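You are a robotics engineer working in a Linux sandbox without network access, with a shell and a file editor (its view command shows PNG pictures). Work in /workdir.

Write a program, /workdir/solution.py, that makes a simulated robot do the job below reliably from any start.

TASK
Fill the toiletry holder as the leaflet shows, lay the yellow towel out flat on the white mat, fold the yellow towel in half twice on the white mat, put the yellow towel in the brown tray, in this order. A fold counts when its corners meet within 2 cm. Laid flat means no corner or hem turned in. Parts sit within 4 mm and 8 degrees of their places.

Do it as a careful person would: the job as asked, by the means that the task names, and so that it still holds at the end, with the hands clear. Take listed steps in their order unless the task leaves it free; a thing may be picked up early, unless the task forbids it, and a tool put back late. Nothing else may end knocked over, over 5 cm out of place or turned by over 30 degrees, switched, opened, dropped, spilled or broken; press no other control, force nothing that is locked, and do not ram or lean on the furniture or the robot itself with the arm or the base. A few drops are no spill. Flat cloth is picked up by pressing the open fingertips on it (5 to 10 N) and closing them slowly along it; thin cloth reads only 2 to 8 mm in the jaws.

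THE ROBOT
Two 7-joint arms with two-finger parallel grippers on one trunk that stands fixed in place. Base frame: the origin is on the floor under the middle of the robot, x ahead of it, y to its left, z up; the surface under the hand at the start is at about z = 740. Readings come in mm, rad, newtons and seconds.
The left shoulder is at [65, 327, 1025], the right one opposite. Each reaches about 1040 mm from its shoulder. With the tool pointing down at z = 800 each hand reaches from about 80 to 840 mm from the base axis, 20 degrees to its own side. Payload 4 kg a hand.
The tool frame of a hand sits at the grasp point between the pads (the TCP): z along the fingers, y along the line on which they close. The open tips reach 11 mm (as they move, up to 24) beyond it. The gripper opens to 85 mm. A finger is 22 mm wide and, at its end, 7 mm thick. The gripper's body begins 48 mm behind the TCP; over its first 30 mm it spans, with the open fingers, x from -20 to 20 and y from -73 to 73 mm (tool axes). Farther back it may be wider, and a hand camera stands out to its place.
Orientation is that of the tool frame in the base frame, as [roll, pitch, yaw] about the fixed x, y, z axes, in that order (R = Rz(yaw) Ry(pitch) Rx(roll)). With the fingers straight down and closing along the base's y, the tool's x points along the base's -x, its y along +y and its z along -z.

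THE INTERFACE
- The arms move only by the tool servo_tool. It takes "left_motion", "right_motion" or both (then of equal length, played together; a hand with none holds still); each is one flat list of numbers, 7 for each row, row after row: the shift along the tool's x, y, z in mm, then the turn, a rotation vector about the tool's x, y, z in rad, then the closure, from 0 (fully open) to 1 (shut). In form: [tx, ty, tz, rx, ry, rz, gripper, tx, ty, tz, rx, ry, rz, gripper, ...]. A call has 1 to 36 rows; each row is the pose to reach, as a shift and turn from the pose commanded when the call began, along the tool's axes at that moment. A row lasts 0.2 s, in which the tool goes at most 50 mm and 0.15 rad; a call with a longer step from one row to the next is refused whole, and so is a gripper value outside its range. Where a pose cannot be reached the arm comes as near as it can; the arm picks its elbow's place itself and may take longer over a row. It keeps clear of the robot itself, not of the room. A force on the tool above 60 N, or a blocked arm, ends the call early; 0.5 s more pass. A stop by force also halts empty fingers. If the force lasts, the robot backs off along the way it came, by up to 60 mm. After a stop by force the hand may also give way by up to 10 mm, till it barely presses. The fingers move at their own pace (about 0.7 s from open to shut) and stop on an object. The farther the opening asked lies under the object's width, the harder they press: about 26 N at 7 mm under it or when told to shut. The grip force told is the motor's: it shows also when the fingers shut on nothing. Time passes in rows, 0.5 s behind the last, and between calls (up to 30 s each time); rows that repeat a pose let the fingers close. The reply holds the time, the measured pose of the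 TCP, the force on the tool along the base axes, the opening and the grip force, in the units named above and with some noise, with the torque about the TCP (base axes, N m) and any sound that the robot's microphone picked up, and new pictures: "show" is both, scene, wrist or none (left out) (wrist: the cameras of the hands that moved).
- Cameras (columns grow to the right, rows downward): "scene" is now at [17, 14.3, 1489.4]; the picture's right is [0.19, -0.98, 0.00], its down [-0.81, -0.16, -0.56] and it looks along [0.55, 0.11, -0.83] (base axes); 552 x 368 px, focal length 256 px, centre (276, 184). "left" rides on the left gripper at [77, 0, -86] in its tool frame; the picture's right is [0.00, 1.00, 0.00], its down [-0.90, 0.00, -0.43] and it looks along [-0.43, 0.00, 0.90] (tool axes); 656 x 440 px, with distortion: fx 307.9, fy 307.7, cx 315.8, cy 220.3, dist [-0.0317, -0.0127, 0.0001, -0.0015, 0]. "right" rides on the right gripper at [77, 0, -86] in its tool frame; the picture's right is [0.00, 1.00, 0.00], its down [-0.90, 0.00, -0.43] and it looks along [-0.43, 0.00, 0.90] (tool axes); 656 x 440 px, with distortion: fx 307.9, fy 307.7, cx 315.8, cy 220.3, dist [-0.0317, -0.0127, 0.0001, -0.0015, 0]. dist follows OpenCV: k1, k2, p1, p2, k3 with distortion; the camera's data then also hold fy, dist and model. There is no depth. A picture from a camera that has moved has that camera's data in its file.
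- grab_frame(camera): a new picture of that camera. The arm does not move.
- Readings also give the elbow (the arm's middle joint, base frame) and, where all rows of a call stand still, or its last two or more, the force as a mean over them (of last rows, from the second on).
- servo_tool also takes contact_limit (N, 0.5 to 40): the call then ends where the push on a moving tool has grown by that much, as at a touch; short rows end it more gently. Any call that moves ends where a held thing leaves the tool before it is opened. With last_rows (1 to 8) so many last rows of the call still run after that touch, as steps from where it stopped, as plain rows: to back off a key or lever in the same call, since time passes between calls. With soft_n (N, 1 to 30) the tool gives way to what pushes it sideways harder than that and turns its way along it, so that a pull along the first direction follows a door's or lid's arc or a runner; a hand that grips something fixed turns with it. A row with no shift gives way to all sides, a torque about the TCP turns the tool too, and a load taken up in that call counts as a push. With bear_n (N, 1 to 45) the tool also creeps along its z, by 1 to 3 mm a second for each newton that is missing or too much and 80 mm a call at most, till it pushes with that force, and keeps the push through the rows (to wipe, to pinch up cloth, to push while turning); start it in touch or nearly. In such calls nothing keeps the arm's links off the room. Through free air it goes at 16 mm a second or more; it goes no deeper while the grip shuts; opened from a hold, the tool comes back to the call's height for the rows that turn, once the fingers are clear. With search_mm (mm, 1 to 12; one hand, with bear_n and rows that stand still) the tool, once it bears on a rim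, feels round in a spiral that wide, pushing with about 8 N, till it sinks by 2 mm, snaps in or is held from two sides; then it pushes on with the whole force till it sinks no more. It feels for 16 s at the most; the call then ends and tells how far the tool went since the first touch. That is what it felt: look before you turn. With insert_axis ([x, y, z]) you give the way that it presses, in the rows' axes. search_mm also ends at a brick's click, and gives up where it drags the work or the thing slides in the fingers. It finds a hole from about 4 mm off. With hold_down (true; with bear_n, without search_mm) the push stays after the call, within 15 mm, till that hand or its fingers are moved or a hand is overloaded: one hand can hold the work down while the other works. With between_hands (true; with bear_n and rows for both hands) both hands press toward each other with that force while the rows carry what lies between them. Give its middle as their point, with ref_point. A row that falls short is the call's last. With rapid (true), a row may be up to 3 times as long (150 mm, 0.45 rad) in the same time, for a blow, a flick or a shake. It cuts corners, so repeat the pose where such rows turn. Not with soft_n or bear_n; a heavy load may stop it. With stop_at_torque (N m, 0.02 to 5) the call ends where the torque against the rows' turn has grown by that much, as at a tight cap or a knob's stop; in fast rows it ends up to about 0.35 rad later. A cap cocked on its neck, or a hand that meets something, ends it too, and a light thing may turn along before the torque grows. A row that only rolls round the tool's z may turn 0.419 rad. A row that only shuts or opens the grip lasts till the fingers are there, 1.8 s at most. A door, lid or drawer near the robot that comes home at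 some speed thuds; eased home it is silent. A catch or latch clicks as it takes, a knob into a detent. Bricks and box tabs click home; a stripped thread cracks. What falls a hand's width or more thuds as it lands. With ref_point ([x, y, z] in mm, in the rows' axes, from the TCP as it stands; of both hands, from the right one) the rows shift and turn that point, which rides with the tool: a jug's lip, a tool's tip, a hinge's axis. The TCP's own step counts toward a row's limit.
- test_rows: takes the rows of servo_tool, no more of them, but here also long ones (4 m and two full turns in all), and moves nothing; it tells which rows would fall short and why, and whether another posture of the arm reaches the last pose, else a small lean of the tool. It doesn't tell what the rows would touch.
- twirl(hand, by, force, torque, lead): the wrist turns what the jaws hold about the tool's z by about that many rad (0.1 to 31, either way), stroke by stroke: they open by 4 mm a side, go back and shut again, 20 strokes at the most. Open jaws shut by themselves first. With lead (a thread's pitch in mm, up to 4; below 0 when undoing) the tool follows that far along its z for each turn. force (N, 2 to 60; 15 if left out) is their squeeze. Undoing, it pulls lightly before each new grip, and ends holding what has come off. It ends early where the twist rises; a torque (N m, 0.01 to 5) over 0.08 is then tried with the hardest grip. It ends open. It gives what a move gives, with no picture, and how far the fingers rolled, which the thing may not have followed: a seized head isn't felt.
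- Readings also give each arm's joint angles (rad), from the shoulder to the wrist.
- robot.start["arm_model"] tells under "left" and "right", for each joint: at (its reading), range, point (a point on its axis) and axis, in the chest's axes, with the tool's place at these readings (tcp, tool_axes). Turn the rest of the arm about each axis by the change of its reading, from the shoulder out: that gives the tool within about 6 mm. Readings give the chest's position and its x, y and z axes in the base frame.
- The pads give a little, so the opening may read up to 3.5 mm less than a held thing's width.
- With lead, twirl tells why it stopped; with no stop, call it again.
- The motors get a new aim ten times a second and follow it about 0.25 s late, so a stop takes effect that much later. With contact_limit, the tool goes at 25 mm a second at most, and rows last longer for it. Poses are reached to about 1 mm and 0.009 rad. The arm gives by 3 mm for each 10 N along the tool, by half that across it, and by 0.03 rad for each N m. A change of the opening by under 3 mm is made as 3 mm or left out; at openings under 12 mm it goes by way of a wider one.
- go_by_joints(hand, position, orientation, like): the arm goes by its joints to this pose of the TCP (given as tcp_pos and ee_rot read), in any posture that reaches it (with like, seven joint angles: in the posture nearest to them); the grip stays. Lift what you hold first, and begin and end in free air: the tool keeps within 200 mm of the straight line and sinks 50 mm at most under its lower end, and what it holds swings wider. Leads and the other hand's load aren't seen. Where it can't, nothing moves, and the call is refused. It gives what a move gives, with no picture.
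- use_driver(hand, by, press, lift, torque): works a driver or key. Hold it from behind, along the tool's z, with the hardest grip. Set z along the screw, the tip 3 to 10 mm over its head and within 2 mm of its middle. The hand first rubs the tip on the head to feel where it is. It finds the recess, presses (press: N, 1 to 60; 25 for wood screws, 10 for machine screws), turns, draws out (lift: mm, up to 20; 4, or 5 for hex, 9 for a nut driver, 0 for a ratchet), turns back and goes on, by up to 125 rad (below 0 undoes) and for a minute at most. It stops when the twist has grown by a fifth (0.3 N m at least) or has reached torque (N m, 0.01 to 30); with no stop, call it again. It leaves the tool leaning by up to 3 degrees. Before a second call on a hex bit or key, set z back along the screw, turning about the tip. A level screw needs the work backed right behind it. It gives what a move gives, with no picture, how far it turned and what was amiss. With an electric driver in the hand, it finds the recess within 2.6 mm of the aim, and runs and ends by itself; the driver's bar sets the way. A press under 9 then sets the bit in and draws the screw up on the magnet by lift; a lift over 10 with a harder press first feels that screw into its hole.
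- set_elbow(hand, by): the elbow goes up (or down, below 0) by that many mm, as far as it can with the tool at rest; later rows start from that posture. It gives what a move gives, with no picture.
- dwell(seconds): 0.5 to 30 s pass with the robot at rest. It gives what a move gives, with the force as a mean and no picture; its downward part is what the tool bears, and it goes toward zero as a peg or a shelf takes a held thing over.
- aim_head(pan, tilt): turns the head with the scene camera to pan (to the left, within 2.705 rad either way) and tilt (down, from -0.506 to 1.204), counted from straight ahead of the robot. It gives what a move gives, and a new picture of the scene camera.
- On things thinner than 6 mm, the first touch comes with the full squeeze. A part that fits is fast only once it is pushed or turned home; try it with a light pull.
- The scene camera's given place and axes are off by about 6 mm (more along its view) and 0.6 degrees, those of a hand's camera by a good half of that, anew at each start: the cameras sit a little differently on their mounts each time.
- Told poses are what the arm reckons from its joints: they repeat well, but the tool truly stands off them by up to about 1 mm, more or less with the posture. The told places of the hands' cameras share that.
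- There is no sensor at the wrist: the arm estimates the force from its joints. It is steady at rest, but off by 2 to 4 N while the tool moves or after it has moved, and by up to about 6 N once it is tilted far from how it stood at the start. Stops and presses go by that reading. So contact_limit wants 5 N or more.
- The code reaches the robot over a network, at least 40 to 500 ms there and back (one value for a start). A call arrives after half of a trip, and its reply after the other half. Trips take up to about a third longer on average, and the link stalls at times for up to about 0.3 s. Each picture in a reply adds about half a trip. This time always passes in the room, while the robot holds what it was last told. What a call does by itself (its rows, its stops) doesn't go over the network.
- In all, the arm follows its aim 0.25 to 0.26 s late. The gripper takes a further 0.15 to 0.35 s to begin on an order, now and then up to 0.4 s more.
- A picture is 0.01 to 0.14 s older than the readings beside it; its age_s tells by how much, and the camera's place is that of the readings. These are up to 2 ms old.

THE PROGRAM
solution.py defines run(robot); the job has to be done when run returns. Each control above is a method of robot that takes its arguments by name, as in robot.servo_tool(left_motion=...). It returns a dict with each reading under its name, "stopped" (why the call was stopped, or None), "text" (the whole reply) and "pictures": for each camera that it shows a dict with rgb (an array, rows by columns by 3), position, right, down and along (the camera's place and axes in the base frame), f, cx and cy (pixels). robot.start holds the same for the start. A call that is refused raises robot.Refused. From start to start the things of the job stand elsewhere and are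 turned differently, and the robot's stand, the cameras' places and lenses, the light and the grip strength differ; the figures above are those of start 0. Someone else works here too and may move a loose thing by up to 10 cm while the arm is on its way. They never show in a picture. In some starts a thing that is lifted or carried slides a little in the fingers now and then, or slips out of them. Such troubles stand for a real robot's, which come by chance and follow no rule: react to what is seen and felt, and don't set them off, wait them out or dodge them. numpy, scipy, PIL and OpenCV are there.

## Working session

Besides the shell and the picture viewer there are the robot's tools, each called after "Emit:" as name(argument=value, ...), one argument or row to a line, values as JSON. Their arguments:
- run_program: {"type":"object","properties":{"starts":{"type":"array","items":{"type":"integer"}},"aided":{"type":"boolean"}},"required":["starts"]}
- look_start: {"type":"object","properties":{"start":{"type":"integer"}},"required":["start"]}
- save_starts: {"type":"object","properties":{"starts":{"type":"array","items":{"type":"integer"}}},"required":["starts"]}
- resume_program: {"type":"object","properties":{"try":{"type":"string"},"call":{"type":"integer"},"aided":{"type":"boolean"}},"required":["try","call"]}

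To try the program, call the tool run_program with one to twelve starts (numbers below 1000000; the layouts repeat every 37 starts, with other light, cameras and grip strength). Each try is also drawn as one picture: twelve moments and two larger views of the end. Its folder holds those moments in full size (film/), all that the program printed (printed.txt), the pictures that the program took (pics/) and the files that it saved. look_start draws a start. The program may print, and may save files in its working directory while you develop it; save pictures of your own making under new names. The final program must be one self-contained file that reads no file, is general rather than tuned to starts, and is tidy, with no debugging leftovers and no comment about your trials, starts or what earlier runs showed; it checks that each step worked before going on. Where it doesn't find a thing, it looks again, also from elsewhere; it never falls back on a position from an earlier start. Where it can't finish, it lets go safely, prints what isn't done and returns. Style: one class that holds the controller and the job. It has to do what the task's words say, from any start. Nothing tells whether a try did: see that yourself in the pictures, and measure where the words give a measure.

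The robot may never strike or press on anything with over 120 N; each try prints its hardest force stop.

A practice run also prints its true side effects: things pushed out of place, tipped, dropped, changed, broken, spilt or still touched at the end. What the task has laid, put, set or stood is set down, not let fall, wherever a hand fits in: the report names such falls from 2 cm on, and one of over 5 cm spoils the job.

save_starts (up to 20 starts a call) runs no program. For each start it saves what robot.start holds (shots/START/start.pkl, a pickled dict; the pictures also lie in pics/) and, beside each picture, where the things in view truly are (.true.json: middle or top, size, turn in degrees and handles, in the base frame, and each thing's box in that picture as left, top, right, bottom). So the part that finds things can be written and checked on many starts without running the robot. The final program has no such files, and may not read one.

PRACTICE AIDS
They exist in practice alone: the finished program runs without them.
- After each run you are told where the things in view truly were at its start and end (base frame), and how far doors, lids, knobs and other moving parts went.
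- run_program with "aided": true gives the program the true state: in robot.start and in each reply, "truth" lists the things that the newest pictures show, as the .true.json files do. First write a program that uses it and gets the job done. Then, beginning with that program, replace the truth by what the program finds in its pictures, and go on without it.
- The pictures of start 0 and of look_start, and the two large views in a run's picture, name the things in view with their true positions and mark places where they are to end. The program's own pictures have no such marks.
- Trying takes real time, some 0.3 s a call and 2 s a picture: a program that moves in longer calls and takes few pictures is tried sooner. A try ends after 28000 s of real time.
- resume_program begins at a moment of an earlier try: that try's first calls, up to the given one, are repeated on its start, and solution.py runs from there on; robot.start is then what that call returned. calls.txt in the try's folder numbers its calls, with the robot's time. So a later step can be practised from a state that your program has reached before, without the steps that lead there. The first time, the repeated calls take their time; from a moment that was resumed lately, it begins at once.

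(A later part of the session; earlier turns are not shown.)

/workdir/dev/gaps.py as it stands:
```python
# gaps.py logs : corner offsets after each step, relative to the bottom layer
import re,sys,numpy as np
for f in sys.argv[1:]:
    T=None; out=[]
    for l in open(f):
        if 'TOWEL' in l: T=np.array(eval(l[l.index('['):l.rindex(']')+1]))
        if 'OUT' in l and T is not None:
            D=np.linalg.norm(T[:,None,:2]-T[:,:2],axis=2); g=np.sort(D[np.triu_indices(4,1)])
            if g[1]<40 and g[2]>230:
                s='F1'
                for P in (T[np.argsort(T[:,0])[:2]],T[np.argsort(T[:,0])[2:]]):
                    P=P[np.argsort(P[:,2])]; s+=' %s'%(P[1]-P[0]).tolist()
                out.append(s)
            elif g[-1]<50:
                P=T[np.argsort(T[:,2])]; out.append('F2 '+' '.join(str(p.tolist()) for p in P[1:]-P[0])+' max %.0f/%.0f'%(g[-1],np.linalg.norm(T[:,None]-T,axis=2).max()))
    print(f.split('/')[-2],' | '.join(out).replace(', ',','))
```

Emit:
run_program(
  starts=[69,52,54,50,37,51,68,39,46,58,72,45],
  aided=true,
)

```text
start 69: the program ran to its end; ended at 868 s after 307 calls; force stops 0; side effects: none; picture: runs/090_start69/film.png
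truly, at the start (base frame, mm): toiletry holder middle [420.0, 353.0, 754.0], turned -87.0 degrees; orange hair wash bottle middle [651.0, 363.0, 783.0], turned 106.0 degrees; green hair balm bottle middle [467.0, 553.0, 783.0], turned -112.0 degrees; blue shower gel bottle middle [577.0, 322.0, 783.0], turned -17.0 degrees; purple hand cream bottle middle [594.0, 498.0, 783.0], turned -144.0 degrees; red bath foam bottle middle [597.0, 423.0, 783.0], turned 147.0 degrees; pink soap bar middle [521.0, 348.0, 762.0], turned 90.0 degrees; yellow towel middle [431.0, -339.0, 752.0], its own corners [[353.0, -234.0, 743.0], [419.0, -512.0, 745.0], [502.0, -432.0, 743.0], [446.0, -172.0, 761.0]], 46% lying open; white mat top [530.0, 50.0, 742.0], turned -90.0 degrees; brown tray top [681.0, -248.0, 745.0], turned -87.0 degrees; brown tray middle [681.0, -248.0, 752.0], turned -87.0 degrees
truly, at the end (base frame, mm): toiletry holder middle [420.0, 353.0, 754.0], turned -87.0 degrees; orange hair wash bottle middle [651.0, 363.0, 783.0], turned 106.0 degrees; blue shower gel bottle middle [577.0, 322.0, 783.0], turned -17.0 degrees; pink soap bar middle [521.0, 348.0, 762.0], turned 90.0 degrees; yellow towel middle [528.0, -33.0, 749.0], its own corners [[677.0, -103.0, 745.0], [671.0, -101.0, 762.0], [388.0, -97.0, 760.0], [389.0, -103.0, 746.0]], 52% lying open; white mat top [530.0, 50.0, 742.0], turned -90.0 degrees; brown tray top [681.0, -248.0, 745.0], turned -87.0 degrees; brown tray middle [681.0, -248.0, 752.0], turned -87.0 degrees; toiletry leaflet middle [897.0, 147.0, 873.0], turned -109.0 degrees

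start 52: the program ran to its end; ended at 837 s after 322 calls; force stops 0; side effects: none; picture: runs/090_start52/film.png
truly, at the start (base frame, mm): toiletry holder middle [428.0, 429.0, 754.0], turned -90.0 degrees; orange hair wash bottle middle [636.0, 419.0, 783.0], turned -100.0 degrees; green hair balm bottle middle [627.0, 528.0, 783.0], turned 58.0 degrees; blue shower gel bottle middle [472.0, 594.0, 783.0], turned -173.0 degrees; purple hand cream bottle middle [545.0, 438.0, 783.0], turned 58.0 degrees; red bath foam bottle middle [519.0, 645.0, 783.0], turned 0.0 degrees; pink soap bar middle [753.0, 546.0, 762.0], turned 63.0 degrees; yellow towel middle [434.0, -248.0, 752.0], its own corners [[364.0, -138.0, 743.0], [410.0, -420.0, 745.0], [498.0, -346.0, 743.0], [460.0, -83.0, 761.0]], 46% lying open; white mat top [530.0, 150.0, 742.0], turned -90.0 degrees; brown tray top [671.0, -190.0, 745.0], turned -94.0 degrees; brown tray middle [671.0, -190.0, 752.0], turned -94.0 degrees
truly, at the end (base frame, mm): toiletry holder middle [428.0, 429.0, 754.0], turned -90.0 degrees; orange hair wash bottle middle [636.0, 419.0, 783.0], turned -100.0 degrees; green hair balm bottle middle [627.0, 528.0, 783.0], turned 58.0 degrees; blue shower gel bottle middle [472.0, 594.0, 783.0], turned -173.0 degrees; purple hand cream bottle middle [545.0, 438.0, 783.0], turned 58.0 degrees; red bath foam bottle middle [519.0, 645.0, 783.0], turned 0.0 degrees; pink soap bar middle [753.0, 546.0, 762.0], turned 63.0 degrees; yellow towel middle [681.0, -194.0, 764.0], its own corners [[740.0, -263.0, 757.0], [713.0, -255.0, 748.0], [740.0, -258.0, 748.0], [746.0, -250.0, 750.0]], 22% lying open; white mat top [530.0, 150.0, 742.0], turned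 -90.0 degrees; brown tray top [671.0, -190.0, 745.0], turned -94.0 degrees; brown tray middle [671.0, -190.0, 752.0], turned -94.0 degrees

start 54: the program ran to its end; ended at 795 s after 314 calls; force stops 0; side effects: none; picture: runs/090_start54/film.png
truly, at the start (base frame, mm): toiletry holder middle [408.0, 340.0, 754.0], turned 101.0 degrees; orange hair wash bottle middle [768.0, 417.0, 783.0], turned 165.0 degrees; green hair balm bottle middle [563.0, 334.0, 783.0], turned -52.0 degrees; blue shower gel bottle middle [710.0, 455.0, 783.0], turned -148.0 degrees; purple hand cream bottle middle [595.0, 426.0, 783.0], turned -89.0 degrees; red bath foam bottle middle [646.0, 314.0, 783.0], turned 71.0 degrees; pink soap bar middle [529.0, 453.0, 762.0], turned -173.0 degrees; yellow towel middle [440.0, -339.0, 752.0], its own corners [[367.0, -231.0, 743.0], [421.0, -511.0, 745.0], [507.0, -435.0, 743.0], [462.0, -173.0, 761.0]], 46% lying open; white mat top [530.0, 50.0, 742.0], turned -90.0 degrees; brown tray top [721.0, -252.0, 745.0], turned -80.0 degrees; brown tray middle [721.0, -252.0, 752.0], turned -80.0 degrees; toiletry leaflet middle [856.0, 130.0, 873.0], turned -85.0 degrees
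truly, at the end (base frame, mm): toiletry holder middle [408.0, 340.0, 754.0], turned 101.0 degrees; orange hair wash bottle middle [768.0, 417.0, 783.0], turned 165.0 degrees; green hair balm bottle middle [563.0, 334.0, 783.0], turned -52.0 degrees; blue shower gel bottle middle [710.0, 455.0, 783.0], turned -148.0 degrees; purple hand cream bottle middle [595.0, 426.0, 783.0], turned -89.0 degrees; red bath foam bottle middle [646.0, 314.0, 783.0], turned 71.0 degrees; pink soap bar middle [529.0, 453.0, 762.0], turned -173.0 degrees; yellow towel middle [642.0, 11.0, 760.0], its own corners [[712.0, -50.0, 751.0], [708.0, -16.0, 743.0], [713.0, -11.0, 749.0], [704.0, -48.0, 766.0]], 24% lying open; white mat top [530.0, 50.0, 742.0], turned -90.0 degrees; brown tray top [722.0, -252.0, 745.0], turned -80.0 degrees; toiletry leaflet middle [856.0, 130.0, 873.0], turned -85.0 degrees; brown tray middle [722.0, -252.0, 752.0], turned -80.0 degrees

start 50: the program ran to its end; ended at 871 s after 350 calls; force stops 0; side effects: none; picture: runs/090_start50/film.png
truly, at the start (base frame, mm): toiletry holder middle [513.0, 407.0, 754.0], turned -98.0 degrees; orange hair wash bottle middle [641.0, 356.0, 783.0], turned 107.0 degrees; green hair balm bottle middle [819.0, 445.0, 783.0], turned -117.0 degrees; blue shower gel bottle middle [527.0, 554.0, 783.0], turned 61.0 degrees; purple hand cream bottle middle [691.0, 610.0, 783.0], turned 122.0 degrees; red bath foam bottle middle [675.0, 451.0, 783.0], turned 0.0 degrees; pink soap bar middle [750.0, 410.0, 762.0], turned -107.0 degrees; yellow towel middle [466.0, -288.0, 752.0], its own corners [[386.0, -184.0, 743.0], [458.0, -461.0, 745.0], [539.0, -379.0, 743.0], [477.0, -121.0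, 761.0]], 45% lying open; white mat top [580.0, 100.0, 742.0], turned -90.0 degrees; brown tray top [737.0, -224.0, 745.0], turned -90.0 degrees; brown tray middle [737.0, -224.0, 752.0], turned -90.0 degrees
truly, at the end (base frame, mm): toiletry holder middle [513.0, 407.0, 754.0], turned -98.0 degrees; orange hair wash bottle middle [641.0, 356.0, 783.0], turned 107.0 degrees; green hair balm bottle middle [819.0, 445.0, 783.0], turned -117.0 degrees; purple hand cream bottle middle [691.0, 610.0, 783.0], turned 122.0 degrees; red bath foam bottle middle [675.0, 451.0, 783.0], turned 0.0 degrees; pink soap bar middle [750.0, 410.0, 762.0], turned -107.0 degrees; yellow towel middle [571.0, 94.0, 750.0], its own corners [[423.0, 21.0, 752.0], [431.0, 30.0, 745.0], [711.0, 33.0, 745.0], [710.0, 32.0, 755.0]], 49% lying open; white mat top [580.0, 100.0, 742.0], turned -90.0 degrees; brown tray top [737.0, -224.0, 745.0], turned -90.0 degrees; toiletry leaflet middle [912.0, 142.0, 873.0], turned -100.0 degrees; brown tray middle [737.0, -224.0, 752.0], turned -90.0 degrees

start 37: the program ran to its end; ended at 823 s after 282 calls; force stops 0; side effects: none; picture: runs/090_start37/film.png
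truly, at the start (base frame, mm): toiletry holder middle [435.0, 549.0, 754.0], turned -17.0 degrees; orange hair wash bottle middle [586.0, 602.0, 783.0], turned -42.0 degrees; green hair balm bottle middle [634.0, 525.0, 783.0], turned -119.0 degrees; blue shower gel bottle middle [673.0, 648.0, 783.0], turned 15.0 degrees; purple hand cream bottle middle [402.0, 429.0, 783.0], turned 156.0 degrees; red bath foam bottle middle [633.0, 399.0, 783.0], turned 165.0 degrees; pink soap bar middle [487.0, 404.0, 762.0], turned -100.0 degrees; yellow towel middle [440.0, -202.0, 752.0], its own corners [[359.0, -99.0, 743.0], [433.0, -375.0, 745.0], [514.0, -292.0, 743.0], [450.0, -35.0, 761.0]], 46% lying open; white mat top [530.0, 150.0, 742.0], turned -90.0 degrees; brown tray top [666.0, -171.0, 745.0], turned -71.0 degrees; brown tray middle [666.0, -171.0, 752.0], turned -71.0 degrees
truly, at the end (base frame, mm): toiletry holder middle [435.0, 549.0, 754.0], turned -17.0 degrees; orange hair wash bottle middle [586.0, 602.0, 783.0], turned -42.0 degrees; green hair balm bottle middle [634.0, 525.0, 783.0], turned -119.0 degrees; blue shower gel bottle middle [673.0, 648.0, 783.0], turned 15.0 degrees; purple hand cream bottle middle [402.0, 429.0, 783.0], turned 156.0 degrees; red bath foam bottle middle [633.0, 399.0, 783.0], turned 165.0 degrees; pink soap bar middle [487.0, 404.0, 762.0], turned -100.0 degrees; yellow towel middle [509.0, 89.0, 753.0], its own corners [[569.0, 80.0, 746.0], [391.0, 88.0, 747.0], [493.0, 81.0, 745.0], [696.0, 117.0, 750.0]], 56% lying open; white mat top [530.0, 150.0, 742.0], turned -90.0 degrees; brown tray top [666.0, -171.0, 745.0], turned -71.0 degrees; brown tray middle [666.0, -171.0, 752.0], turned -71.0 degrees; toiletry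 leaflet middle [912.0, 329.0, 873.0], turned -74.0 degrees

start 51: the program ran to its end; ended at 882 s after 291 calls; force stops 0; side effects: none; picture: runs/090_start51/film.png
truly, at the start (base frame, mm): toiletry holder middle [523.0, 421.0, 754.0], turned -83.0 degrees; orange hair wash bottle middle [664.0, 458.0, 783.0], turned 113.0 degrees; green hair balm bottle middle [774.0, 403.0, 783.0], turned -7.0 degrees; blue shower gel bottle middle [744.0, 457.0, 783.0], turned -14.0 degrees; purple hand cream bottle middle [793.0, 348.0, 783.0], turned -65.0 degrees; red bath foam bottle middle [495.0, 559.0, 783.0], turned -20.0 degrees; pink soap bar middle [720.0, 566.0, 762.0], turned -152.0 degrees; yellow towel middle [531.0, -249.0, 752.0], its own corners [[454.0, -143.0, 743.0], [518.0, -422.0, 745.0], [601.0, -342.0, 743.0], [547.0, -83.0, 761.0]], 46% lying open; white mat top [630.0, 100.0, 742.0], turned -90.0 degrees; brown tray top [749.0, -209.0, 745.0], turned -86.0 degrees; brown tray middle [749.0, -209.0, 752.0], turned -86.0 degrees
truly, at the end (base frame, mm): toiletry holder middle [523.0, 421.0, 754.0], turned -83.0 degrees; orange hair wash bottle middle [664.0, 458.0, 783.0], turned 113.0 degrees; green hair balm bottle middle [774.0, 403.0, 783.0], turned -7.0 degrees; blue shower gel bottle middle [744.0, 457.0, 783.0], turned -14.0 degrees; purple hand cream bottle middle [793.0, 348.0, 783.0], turned -65.0 degrees; red bath foam bottle middle [495.0, 559.0, 783.0], turned -20.0 degrees; pink soap bar middle [720.0, 566.0, 762.0], turned -152.0 degrees; yellow towel middle [556.0, 90.0, 756.0], its own corners [[506.0, -4.0, 745.0], [473.0, 27.0, 755.0], [664.0, 18.0, 759.0], [674.0, 40.0, 745.0]], 38%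 lying open; white mat top [630.0, 100.0, 742.0], turned -90.0 degrees; brown tray top [749.0, -209.0, 745.0], turned -86.0 degrees; brown tray middle [749.0, -209.0, 752.0], turned -86.0 degrees; toiletry leaflet middle [951.0, 249.0, 873.0], turned -92.0 degrees

start 68: the program ran to its end; ended at 774 s after 289 calls; force stops 0; side effects: none; picture: runs/090_start68/film.png
truly, at the start (base frame, mm): toiletry holder middle [421.0, 450.0, 754.0], turned 88.0 degrees; orange hair wash bottle middle [652.0, 483.0, 783.0], turned 30.0 degrees; green hair balm bottle middle [447.0, 311.0, 783.0], turned 169.0 degrees; blue shower gel bottle middle [588.0, 315.0, 783.0], turned 78.0 degrees; purple hand cream bottle middle [518.0, 296.0, 783.0], turned -21.0 degrees; red bath foam bottle middle [535.0, 473.0, 783.0], turned 136.0 degrees; pink soap bar middle [693.0, 332.0, 762.0], turned -28.0 degrees; yellow towel middle [422.0, -315.0, 752.0], its own corners [[344.0, -210.0, 743.0], [410.0, -488.0, 745.0], [493.0, -408.0, 743.0], [437.0, -148.0, 761.0]], 46% lying open; white mat top [530.0, 50.0, 742.0], turned -90.0 degrees; brown tray top [760.0, -255.0, 745.0], turned -81.0 degrees; brown tray middle [760.0, -255.0, 752.0], turned -81.0 degrees
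truly, at the end (base frame, mm): toiletry holder middle [421.0, 450.0, 754.0], turned 88.0 degrees; orange hair wash bottle middle [652.0, 483.0, 783.0], turned 30.0 degrees; green hair balm bottle middle [447.0, 311.0, 783.0], turned 169.0 degrees; blue shower gel bottle middle [588.0, 315.0, 783.0], turned 78.0 degrees; purple hand cream bottle middle [518.0, 296.0, 783.0], turned -21.0 degrees; red bath foam bottle middle [535.0, 473.0, 783.0], turned 136.0 degrees; pink soap bar middle [693.0, 332.0, 762.0], turned -28.0 degrees; yellow towel middle [619.0, 33.0, 755.0], its own corners [[686.0, -30.0, 757.0], [666.0, -38.0, 783.0], [669.0, -40.0, 772.0], [711.0, -18.0, 743.0]], 27% lying open; white mat top [530.0, 50.0, 742.0], turned -90.0 degrees; brown tray top [760.0, -255.0, 745.0], turned -81.0 degrees; toiletry leaflet middle [890.0, 116.0, 873.0], turned -73.0 degrees; brown tray middle [760.0, -255.0, 752.0], turned -81.0 degrees

start 39: the program ran to its end; ended at 851 s after 343 calls; force stops 0; side effects: none; picture: runs/090_start39/film.png
truly, at the start (base frame, mm): toiletry holder middle [404.0, 402.0, 754.0], turned -101.0 degrees; orange hair wash bottle middle [669.0, 343.0, 783.0], turned 16.0 degrees; green hair balm bottle middle [597.0, 391.0, 783.0], turned 157.0 degrees; blue shower gel bottle middle [451.0, 589.0, 783.0], turned 10.0 degrees; purple hand cream bottle middle [576.0, 561.0, 783.0], turned -25.0 degrees; red bath foam bottle middle [680.0, 470.0, 783.0], turned -89.0 degrees; pink soap bar middle [505.0, 535.0, 762.0], turned 165.0 degrees; yellow towel middle [424.0, -325.0, 752.0], its own corners [[338.0, -226.0, 743.0], [426.0, -498.0, 745.0], [502.0, -411.0, 743.0], [425.0, -158.0, 761.0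]], 46% lying open; white mat top [530.0, 100.0, 742.0], turned -90.0 degrees; brown tray top [691.0, -243.0, 745.0], turned -59.0 degrees; toiletry leaflet middle [881.0, 290.0, 873.0], turned -104.0 degrees; brown tray middle [691.0, -243.0, 752.0], turned -59.0 degrees
truly, at the end (base frame, mm): toiletry holder middle [404.0, 402.0, 754.0], turned -101.0 degrees; orange hair wash bottle middle [669.0, 343.0, 783.0], turned 16.0 degrees; green hair balm bottle middle [597.0, 391.0, 783.0], turned 157.0 degrees; blue shower gel bottle middle [451.0, 589.0, 783.0], turned 10.0 degrees; purple hand cream bottle middle [576.0, 561.0, 783.0], turned -25.0 degrees; red bath foam bottle middle [680.0, 470.0, 783.0], turned -89.0 degrees; pink soap bar middle [505.0, 535.0, 762.0], turned 165.0 degrees; yellow towel middle [697.0, -242.0, 766.0], its own corners [[785.0, -275.0, 763.0], [743.0, -282.0, 752.0], [742.0, -277.0, 748.0], [785.0, -258.0, 748.0]], 22% lying open; white mat top [530.0, 100.0, 742.0], turned -90.0 degrees; brown tray top [691.0, -243.0, 745.0], turned -59.0 degrees; brown tray middle [691.0, -243.0, 752.0], turned -59.0 degrees

start 46: the program ran to its end; ended at 513 s after 235 calls; force stops 0; side effects: none; picture: runs/090_start46/film.png
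truly, at the start (base frame, mm): toiletry holder middle [418.0, 437.0, 754.0], turned -96.0 degrees; orange hair wash bottle middle [522.0, 516.0, 783.0], turned 142.0 degrees; green hair balm bottle middle [669.0, 502.0, 783.0], turned 115.0 degrees; blue shower gel bottle middle [594.0, 389.0, 783.0], turned 134.0 degrees; purple hand cream bottle middle [441.0, 615.0, 783.0], turned -1.0 degrees; red bath foam bottle middle [586.0, 517.0, 783.0], turned -130.0 degrees; pink soap bar middle [681.0, 389.0, 762.0], turned -74.0 degrees; yellow towel middle [425.0, -203.0, 752.0], its own corners [[352.0, -94.0, 743.0], [405.0, -375.0, 745.0], [492.0, -299.0, 743.0], [447.0, -37.0, 761.0]], 46% lying open; white mat top [530.0, 150.0, 742.0], turned -90.0 degrees; brown tray top [666.0, -206.0, 745.0], turned -78.0 degrees; brown tray middle [666.0, -206.0, 752.0], turned -78.0 degrees; toiletry leaflet middle [873.0, 282.0, 873.0], turned -92.0 degrees
truly, at the end (base frame, mm): toiletry holder middle [418.0, 437.0, 754.0], turned -96.0 degrees; orange hair wash bottle middle [522.0, 516.0, 783.0], turned 142.0 degrees; green hair balm bottle middle [669.0, 502.0, 783.0], turned 115.0 degrees; blue shower gel bottle middle [594.0, 389.0, 783.0], turned 134.0 degrees; purple hand cream bottle middle [441.0, 615.0, 783.0], turned -1.0 degrees; red bath foam bottle middle [586.0, 517.0, 783.0], turned -130.0 degrees; pink soap bar middle [681.0, 389.0, 762.0], turned -74.0 degrees; yellow towel middle [534.0, 137.0, 758.0], its own corners [[540.0, 54.0, 747.0], [407.0, 194.0, 761.0], [525.0, 84.0, 745.0], [705.0, 77.0, 749.0]], 45% lying open; white mat top [530.0, 150.0, 742.0], turned -90.0 degrees; brown tray top [666.0, -206.0, 745.0], turned -78.0 degrees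; toiletry leaflet middle [873.0, 282.0, 873.0], turned -92.0 degrees; brown tray middle [666.0, -206.0, 752.0], turned -78.0 degrees
402, in tend_towel
    raise Setback("the towel does not come right")
<run_path>.Setback: the towel does not come right

start 58: the program ran to its end; ended at 878 s after 350 calls; force stops 0; side effects: none; picture: runs/090_start58/film.png
truly, at the start (base frame, mm): toiletry holder middle [472.0, 393.0, 754.0], turned -96.0 degrees; orange hair wash bottle middle [641.0, 417.0, 783.0], turned -169.0 degrees; green hair balm bottle middle [615.0, 336.0, 783.0], turned 86.0 degrees; blue shower gel bottle middle [605.0, 508.0, 783.0], turned -123.0 degrees; purple hand cream bottle middle [739.0, 406.0, 783.0], turned 136.0 degrees; red bath foam bottle middle [695.0, 338.0, 783.0], turned -13.0 degrees; pink soap bar middle [395.0, 562.0, 762.0], turned -61.0 degrees; yellow towel middle [431.0, -338.0, 752.0], its own corners [[345.0, -239.0, 743.0], [433.0, -511.0, 745.0], [509.0, -424.0, 743.0], [432.0, -171.0, 761.0]], 46% lying open; white mat top [530.0, 100.0, 742.0], turned -90.0 degrees; brown tray top [672.0, -241.0, 745.0], turned -99.0 degrees; brown tray middle [672.0, -241.0, 752.0], turned -99.0 degrees
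truly, at the end (base frame, mm): toiletry holder middle [472.0, 393.0, 754.0], turned -96.0 degrees; orange hair wash bottle middle [641.0, 417.0, 783.0], turned -169.0 degrees; green hair balm bottle middle [615.0, 336.0, 783.0], turned 86.0 degrees; blue shower gel bottle middle [605.0, 508.0, 783.0], turned -123.0 degrees; purple hand cream bottle middle [739.0, 406.0, 783.0], turned 136.0 degrees; red bath foam bottle middle [695.0, 338.0, 783.0], turned -13.0 degrees; pink soap bar middle [395.0, 562.0, 762.0], turned -61.0 degrees; yellow towel middle [566.0, 17.0, 757.0], its own corners [[590.0, -56.0, 749.0], [606.0, -60.0, 781.0], [621.0, -55.0, 773.0], [597.0, -49.0, 745.0]], 24% lying open; white mat top [530.0, 100.0, 742.0], turned -90.0 degrees; brown tray top [672.0, -241.0, 745.0], turned -99.0 degrees; brown tray middle [672.0, -241.0, 752.0], turned -99.0 degrees

start 72: the program ran to its end; ended at 893 s after 358 calls; force stops 0; side effects: none; picture: runs/090_start72/film.png
truly, at the start (base frame, mm): toiletry holder middle [425.0, 440.0, 754.0], turned -99.0 degrees; orange hair wash bottle middle [548.0, 530.0, 783.0], turned 176.0 degrees; green hair balm bottle middle [608.0, 460.0, 783.0], turned 1.0 degrees; blue shower gel bottle middle [584.0, 343.0, 783.0], turned -89.0 degrees; purple hand cream bottle middle [529.0, 325.0, 783.0], turned -92.0 degrees; red bath foam bottle middle [665.0, 367.0, 783.0], turned 81.0 degrees; pink soap bar middle [675.0, 496.0, 762.0], turned -179.0 degrees; yellow towel middle [433.0, -266.0, 752.0], its own corners [[343.0, -170.0, 743.0], [442.0, -439.0, 745.0], [514.0, -349.0, 743.0], [428.0, -99.0, 761.0]], 46% lying open; white mat top [530.0, 100.0, 742.0], turned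 -90.0 degrees; brown tray top [657.0, -218.0, 745.0], turned -81.0 degrees; brown tray middle [657.0, -218.0, 752.0], turned -81.0 degrees
truly, at the end (base frame, mm): toiletry holder middle [425.0, 440.0, 754.0], turned -99.0 degrees; orange hair wash bottle middle [548.0, 530.0, 783.0], turned 176.0 degrees; green hair balm bottle middle [608.0, 460.0, 783.0], turned 1.0 degrees; blue shower gel bottle middle [584.0, 343.0, 783.0], turned -89.0 degrees; purple hand cream bottle middle [529.0, 325.0, 783.0], turned -92.0 degrees; red bath foam bottle middle [665.0, 367.0, 783.0], turned 81.0 degrees; pink soap bar middle [675.0, 496.0, 762.0], turned -179.0 degrees; yellow towel middle [533.0, 87.0, 748.0], its own corners [[672.0, 8.0, 745.0], [392.0, 12.0, 745.0], [408.0, 13.0, 745.0], [682.0, 49.0, 746.0]], 51% lying open; white mat top [530.0, 100.0, 742.0], turned -90.0 degrees; brown tray top [657.0, -218.0, 745.0], turned -81.0 degrees; brown tray middle [657.0, -218.0, 752.0], turned -81.0 degrees; toiletry leaflet middle [883.0, 355.0, 873.0], turned -103.0 degrees

start 45: the program ran to its end; ended at 849 s after 319 calls; force stops 0; side effects: none; picture: runs/090_start45/film.png
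truly, at the start (base frame, mm): toiletry holder middle [527.0, 390.0, 754.0], turned -89.0 degrees; orange hair wash bottle middle [679.0, 474.0, 783.0], turned 176.0 degrees; green hair balm bottle middle [790.0, 437.0, 783.0], turned -39.0 degrees; blue shower gel bottle middle [728.0, 362.0, 783.0], turned -169.0 degrees; purple hand cream bottle middle [483.0, 523.0, 783.0], turned -46.0 degrees; red bath foam bottle middle [658.0, 397.0, 783.0], turned -168.0 degrees; pink soap bar middle [667.0, 322.0, 762.0], turned -55.0 degrees; yellow towel middle [524.0, -274.0, 752.0], its own corners [[444.0, -170.0, 743.0], [515.0, -447.0, 745.0], [597.0, -365.0, 743.0], [536.0, -107.0, 761.0]], 45% lying open; white mat top [630.0, 100.0, 742.0], turned -90.0 degrees; brown tray top [757.0, -203.0, 745.0], turned -91.0 degrees; brown tray middle [757.0, -203.0, 752.0], turned -91.0 degrees
truly, at the end (base frame, mm): toiletry holder middle [527.0, 390.0, 754.0], turned -89.0 degrees; orange hair wash bottle middle [679.0, 474.0, 783.0], turned 176.0 degrees; green hair balm bottle middle [790.0, 437.0, 783.0], turned -39.0 degrees; blue shower gel bottle middle [728.0, 362.0, 783.0], turned -169.0 degrees; purple hand cream bottle middle [483.0, 523.0, 783.0], turned -46.0 degrees; red bath foam bottle middle [658.0, 397.0, 783.0], turned -168.0 degrees; pink soap bar middle [667.0, 322.0, 762.0], turned -55.0 degrees; yellow towel middle [597.0, 86.0, 756.0], its own corners [[710.0, 23.0, 745.0], [699.0, 44.0, 745.0], [697.0, 75.0, 745.0], [519.0, 25.0, 747.0]], 35% lying open; white mat top [630.0, 100.0, 742.0], turned -90.0 degrees; brown tray top [757.0, -203.0, 745.0], turned -91.0 degrees; brown tray middle [757.0, -203.0, 752.0], turned -91.0 degrees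; toiletry leaflet middle [976.0, 190.0, 873.0], turned -97.0 degrees
```

```bash
cd /workdir; wc -l src/*.py; ls runs | tail -15; cat dev/s2.sh; cat dev/x_m.py
```

```text
  114 src/a_head.py
  164 src/b_motion.py
  284 src/c_vision.py
  405 src/d_holder.py
   87 src/e_sight.py
  162 src/f_cloth.py
   56 src/g_fold.py
   73 src/h_tray.py
   85 src/z_run.py
 1430 total
087_start2
088_start2
089_start2
090_start37
090_start39
090_start45
090_start46
090_start50
090_start51
090_start52
090_start54
090_start58
090_start68
090_start69
090_start72
#!/bin/bash
# s2.sh run : one line of steps per start, then the corner offsets
for f in /workdir/runs/$1*/log.txt; do echo -n "$(basename $(dirname $f)) $(grep -E '^[0-9]+ ' $f | tail -1 | awk '{print $1, $NF"s"}'): "; grep -E "OUT|SAY|Error|Refused" $f | grep -v "raise " | sed -E 's/.*OUT from ([0-9]+) area ([0-9.]+) box \[ *([0-9]+)\. +([0-9]+)\.\] fill ([0-9.]+).*folds ([A-Za-z0-9]+).*/\1:\2,\3x\4,\6/; s/None/-/; s/ *SAY (Trying again: )?/!/' | cut -c1-110 | tr '\n' ' '; echo; done; python3 /workdir/dev/gaps.py /workdir/runs/$1*/log.txt
TRACE=['can_carry']
def TT(j): return np.array(j.robot.truth['yellow towel']['own_corners'])
def rel(j,o,tag):
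    m,ax,sd=j.box(o); T=TT(j)[ORDER]; D=np.linalg.norm(T[:,None,:2]-T[:,:2],axis=2).max()
    log('  REL',tag,'box',sd.round().tolist(),((T[1:,:2]-T[0,:2])@ax.T).round().astype(int).tolist(),(T[:,2]-740).astype(int).tolist(),'max %.0f'%D)
    c=j.corners(o)[1]; j.make_room('right')
    j.travel('right',j.vantage('right',c,930),830); j.look('right')
    log('  CLOSE',j.robot.n,c.round(1).tolist(),ax[0].round(3).tolist(),TT(j).tolist())
    try:
        pose=j.vantage('right',c-110*across(ax[0])-20*ax[0],910)
        if j.clearance(pose)>8: j.move({'right':[pose]}); j.look('right'); log('  SIDE',j.robot.n,c.round(1).tolist(),ax[0].round(3).tolist(),TT(j).tolist())
    except Setback as e: log('  SAY',e)
def main(j):
    cn=Job.corner_near
    def cn2(j,v,*a):
        r=cn(j,v,*a); log('  CORNER',v['camera'],r.round(1).tolist()); return r
    Job.corner_near=cn2; put=Job.put_in_tray; haul=Job.haul; wj=Job.work_jaws; fs=Job.fold_strip
    def traced(f,j,o,tag,way=None):
        def say(t):
            T=TT(j)[ORDER]; p=j.pose('right'); w=heading(p[3]+90)
            log('  '+tag,t,'w%.0f,%.0f z%.0f'%(j.width('left'),j.width('right'),p[2]-740),p[4:6].round(),'F%.0f'%j.state['right_ft_force'][2],np.c_[(T[:,:2]-p[:2])@np.array([w,across(w)]).T,T[:,2]-740].round().astype(int).tolist())
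        def h2(s,*a,**k): r=haul(s,*a,**k); say('haul'); return r
        def w2(s,*a,**k): r=wj(s,*a,**k); say('jaws'); return r
        Job.haul=h2; Job.work_jaws=w2
        try: f(j,o)
        finally: Job.haul=haul; Job.work_jaws=wj
    def fs2(j,o):
        global ORDER
        T=TT(j); k=np.argsort(T[:,0]); ORDER=sorted(k[:2],key=lambda i:-T[i,2])+sorted(k[2:],key=lambda i:T[i,2]); m,ax,sd=j.box(o)
        log('  PRE',np.c_[(T[ORDER,:2]-m)@ax.T,T[ORDER,2]-740].round().astype(int).tolist(),'box',sd.round().tolist(),'order',[int(i) for i in ORDER])
        traced(fs,j,o,'TRF'); T=TT(j)[ORDER]
        log('  END',((T[1:,:2]-T[0,:2])@ax.T).round().astype(int).tolist(),(T[:,2]-740).astype(int).tolist(),'max %.0f'%np.linalg.norm(T[:,None,:2]-T[:,:2],axis=2).max())
    def put2(j,o):
        rel(j,o,'before'); traced(put,j,o,'TRC'); rel(j,j.view_towel(),'n0 tray')
    Job.put_in_tray=put2; Job.fold_strip=fs2
    vt=Job.view_towel
    def vt2(j):
        if time.time()-j.robot.t0>LIMIT: raise KeyboardInterrupt
        return vt(j)
    Job.view_towel=vt2
    try: whole(j)
    except KeyboardInterrupt: log('  SAY out of time')
LIMIT=2500
def whole(j):
    j.survey(); j.tend_towel(); log('  SAY round 1 done'); j.tend_towel(); log('  SAY Done')
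```

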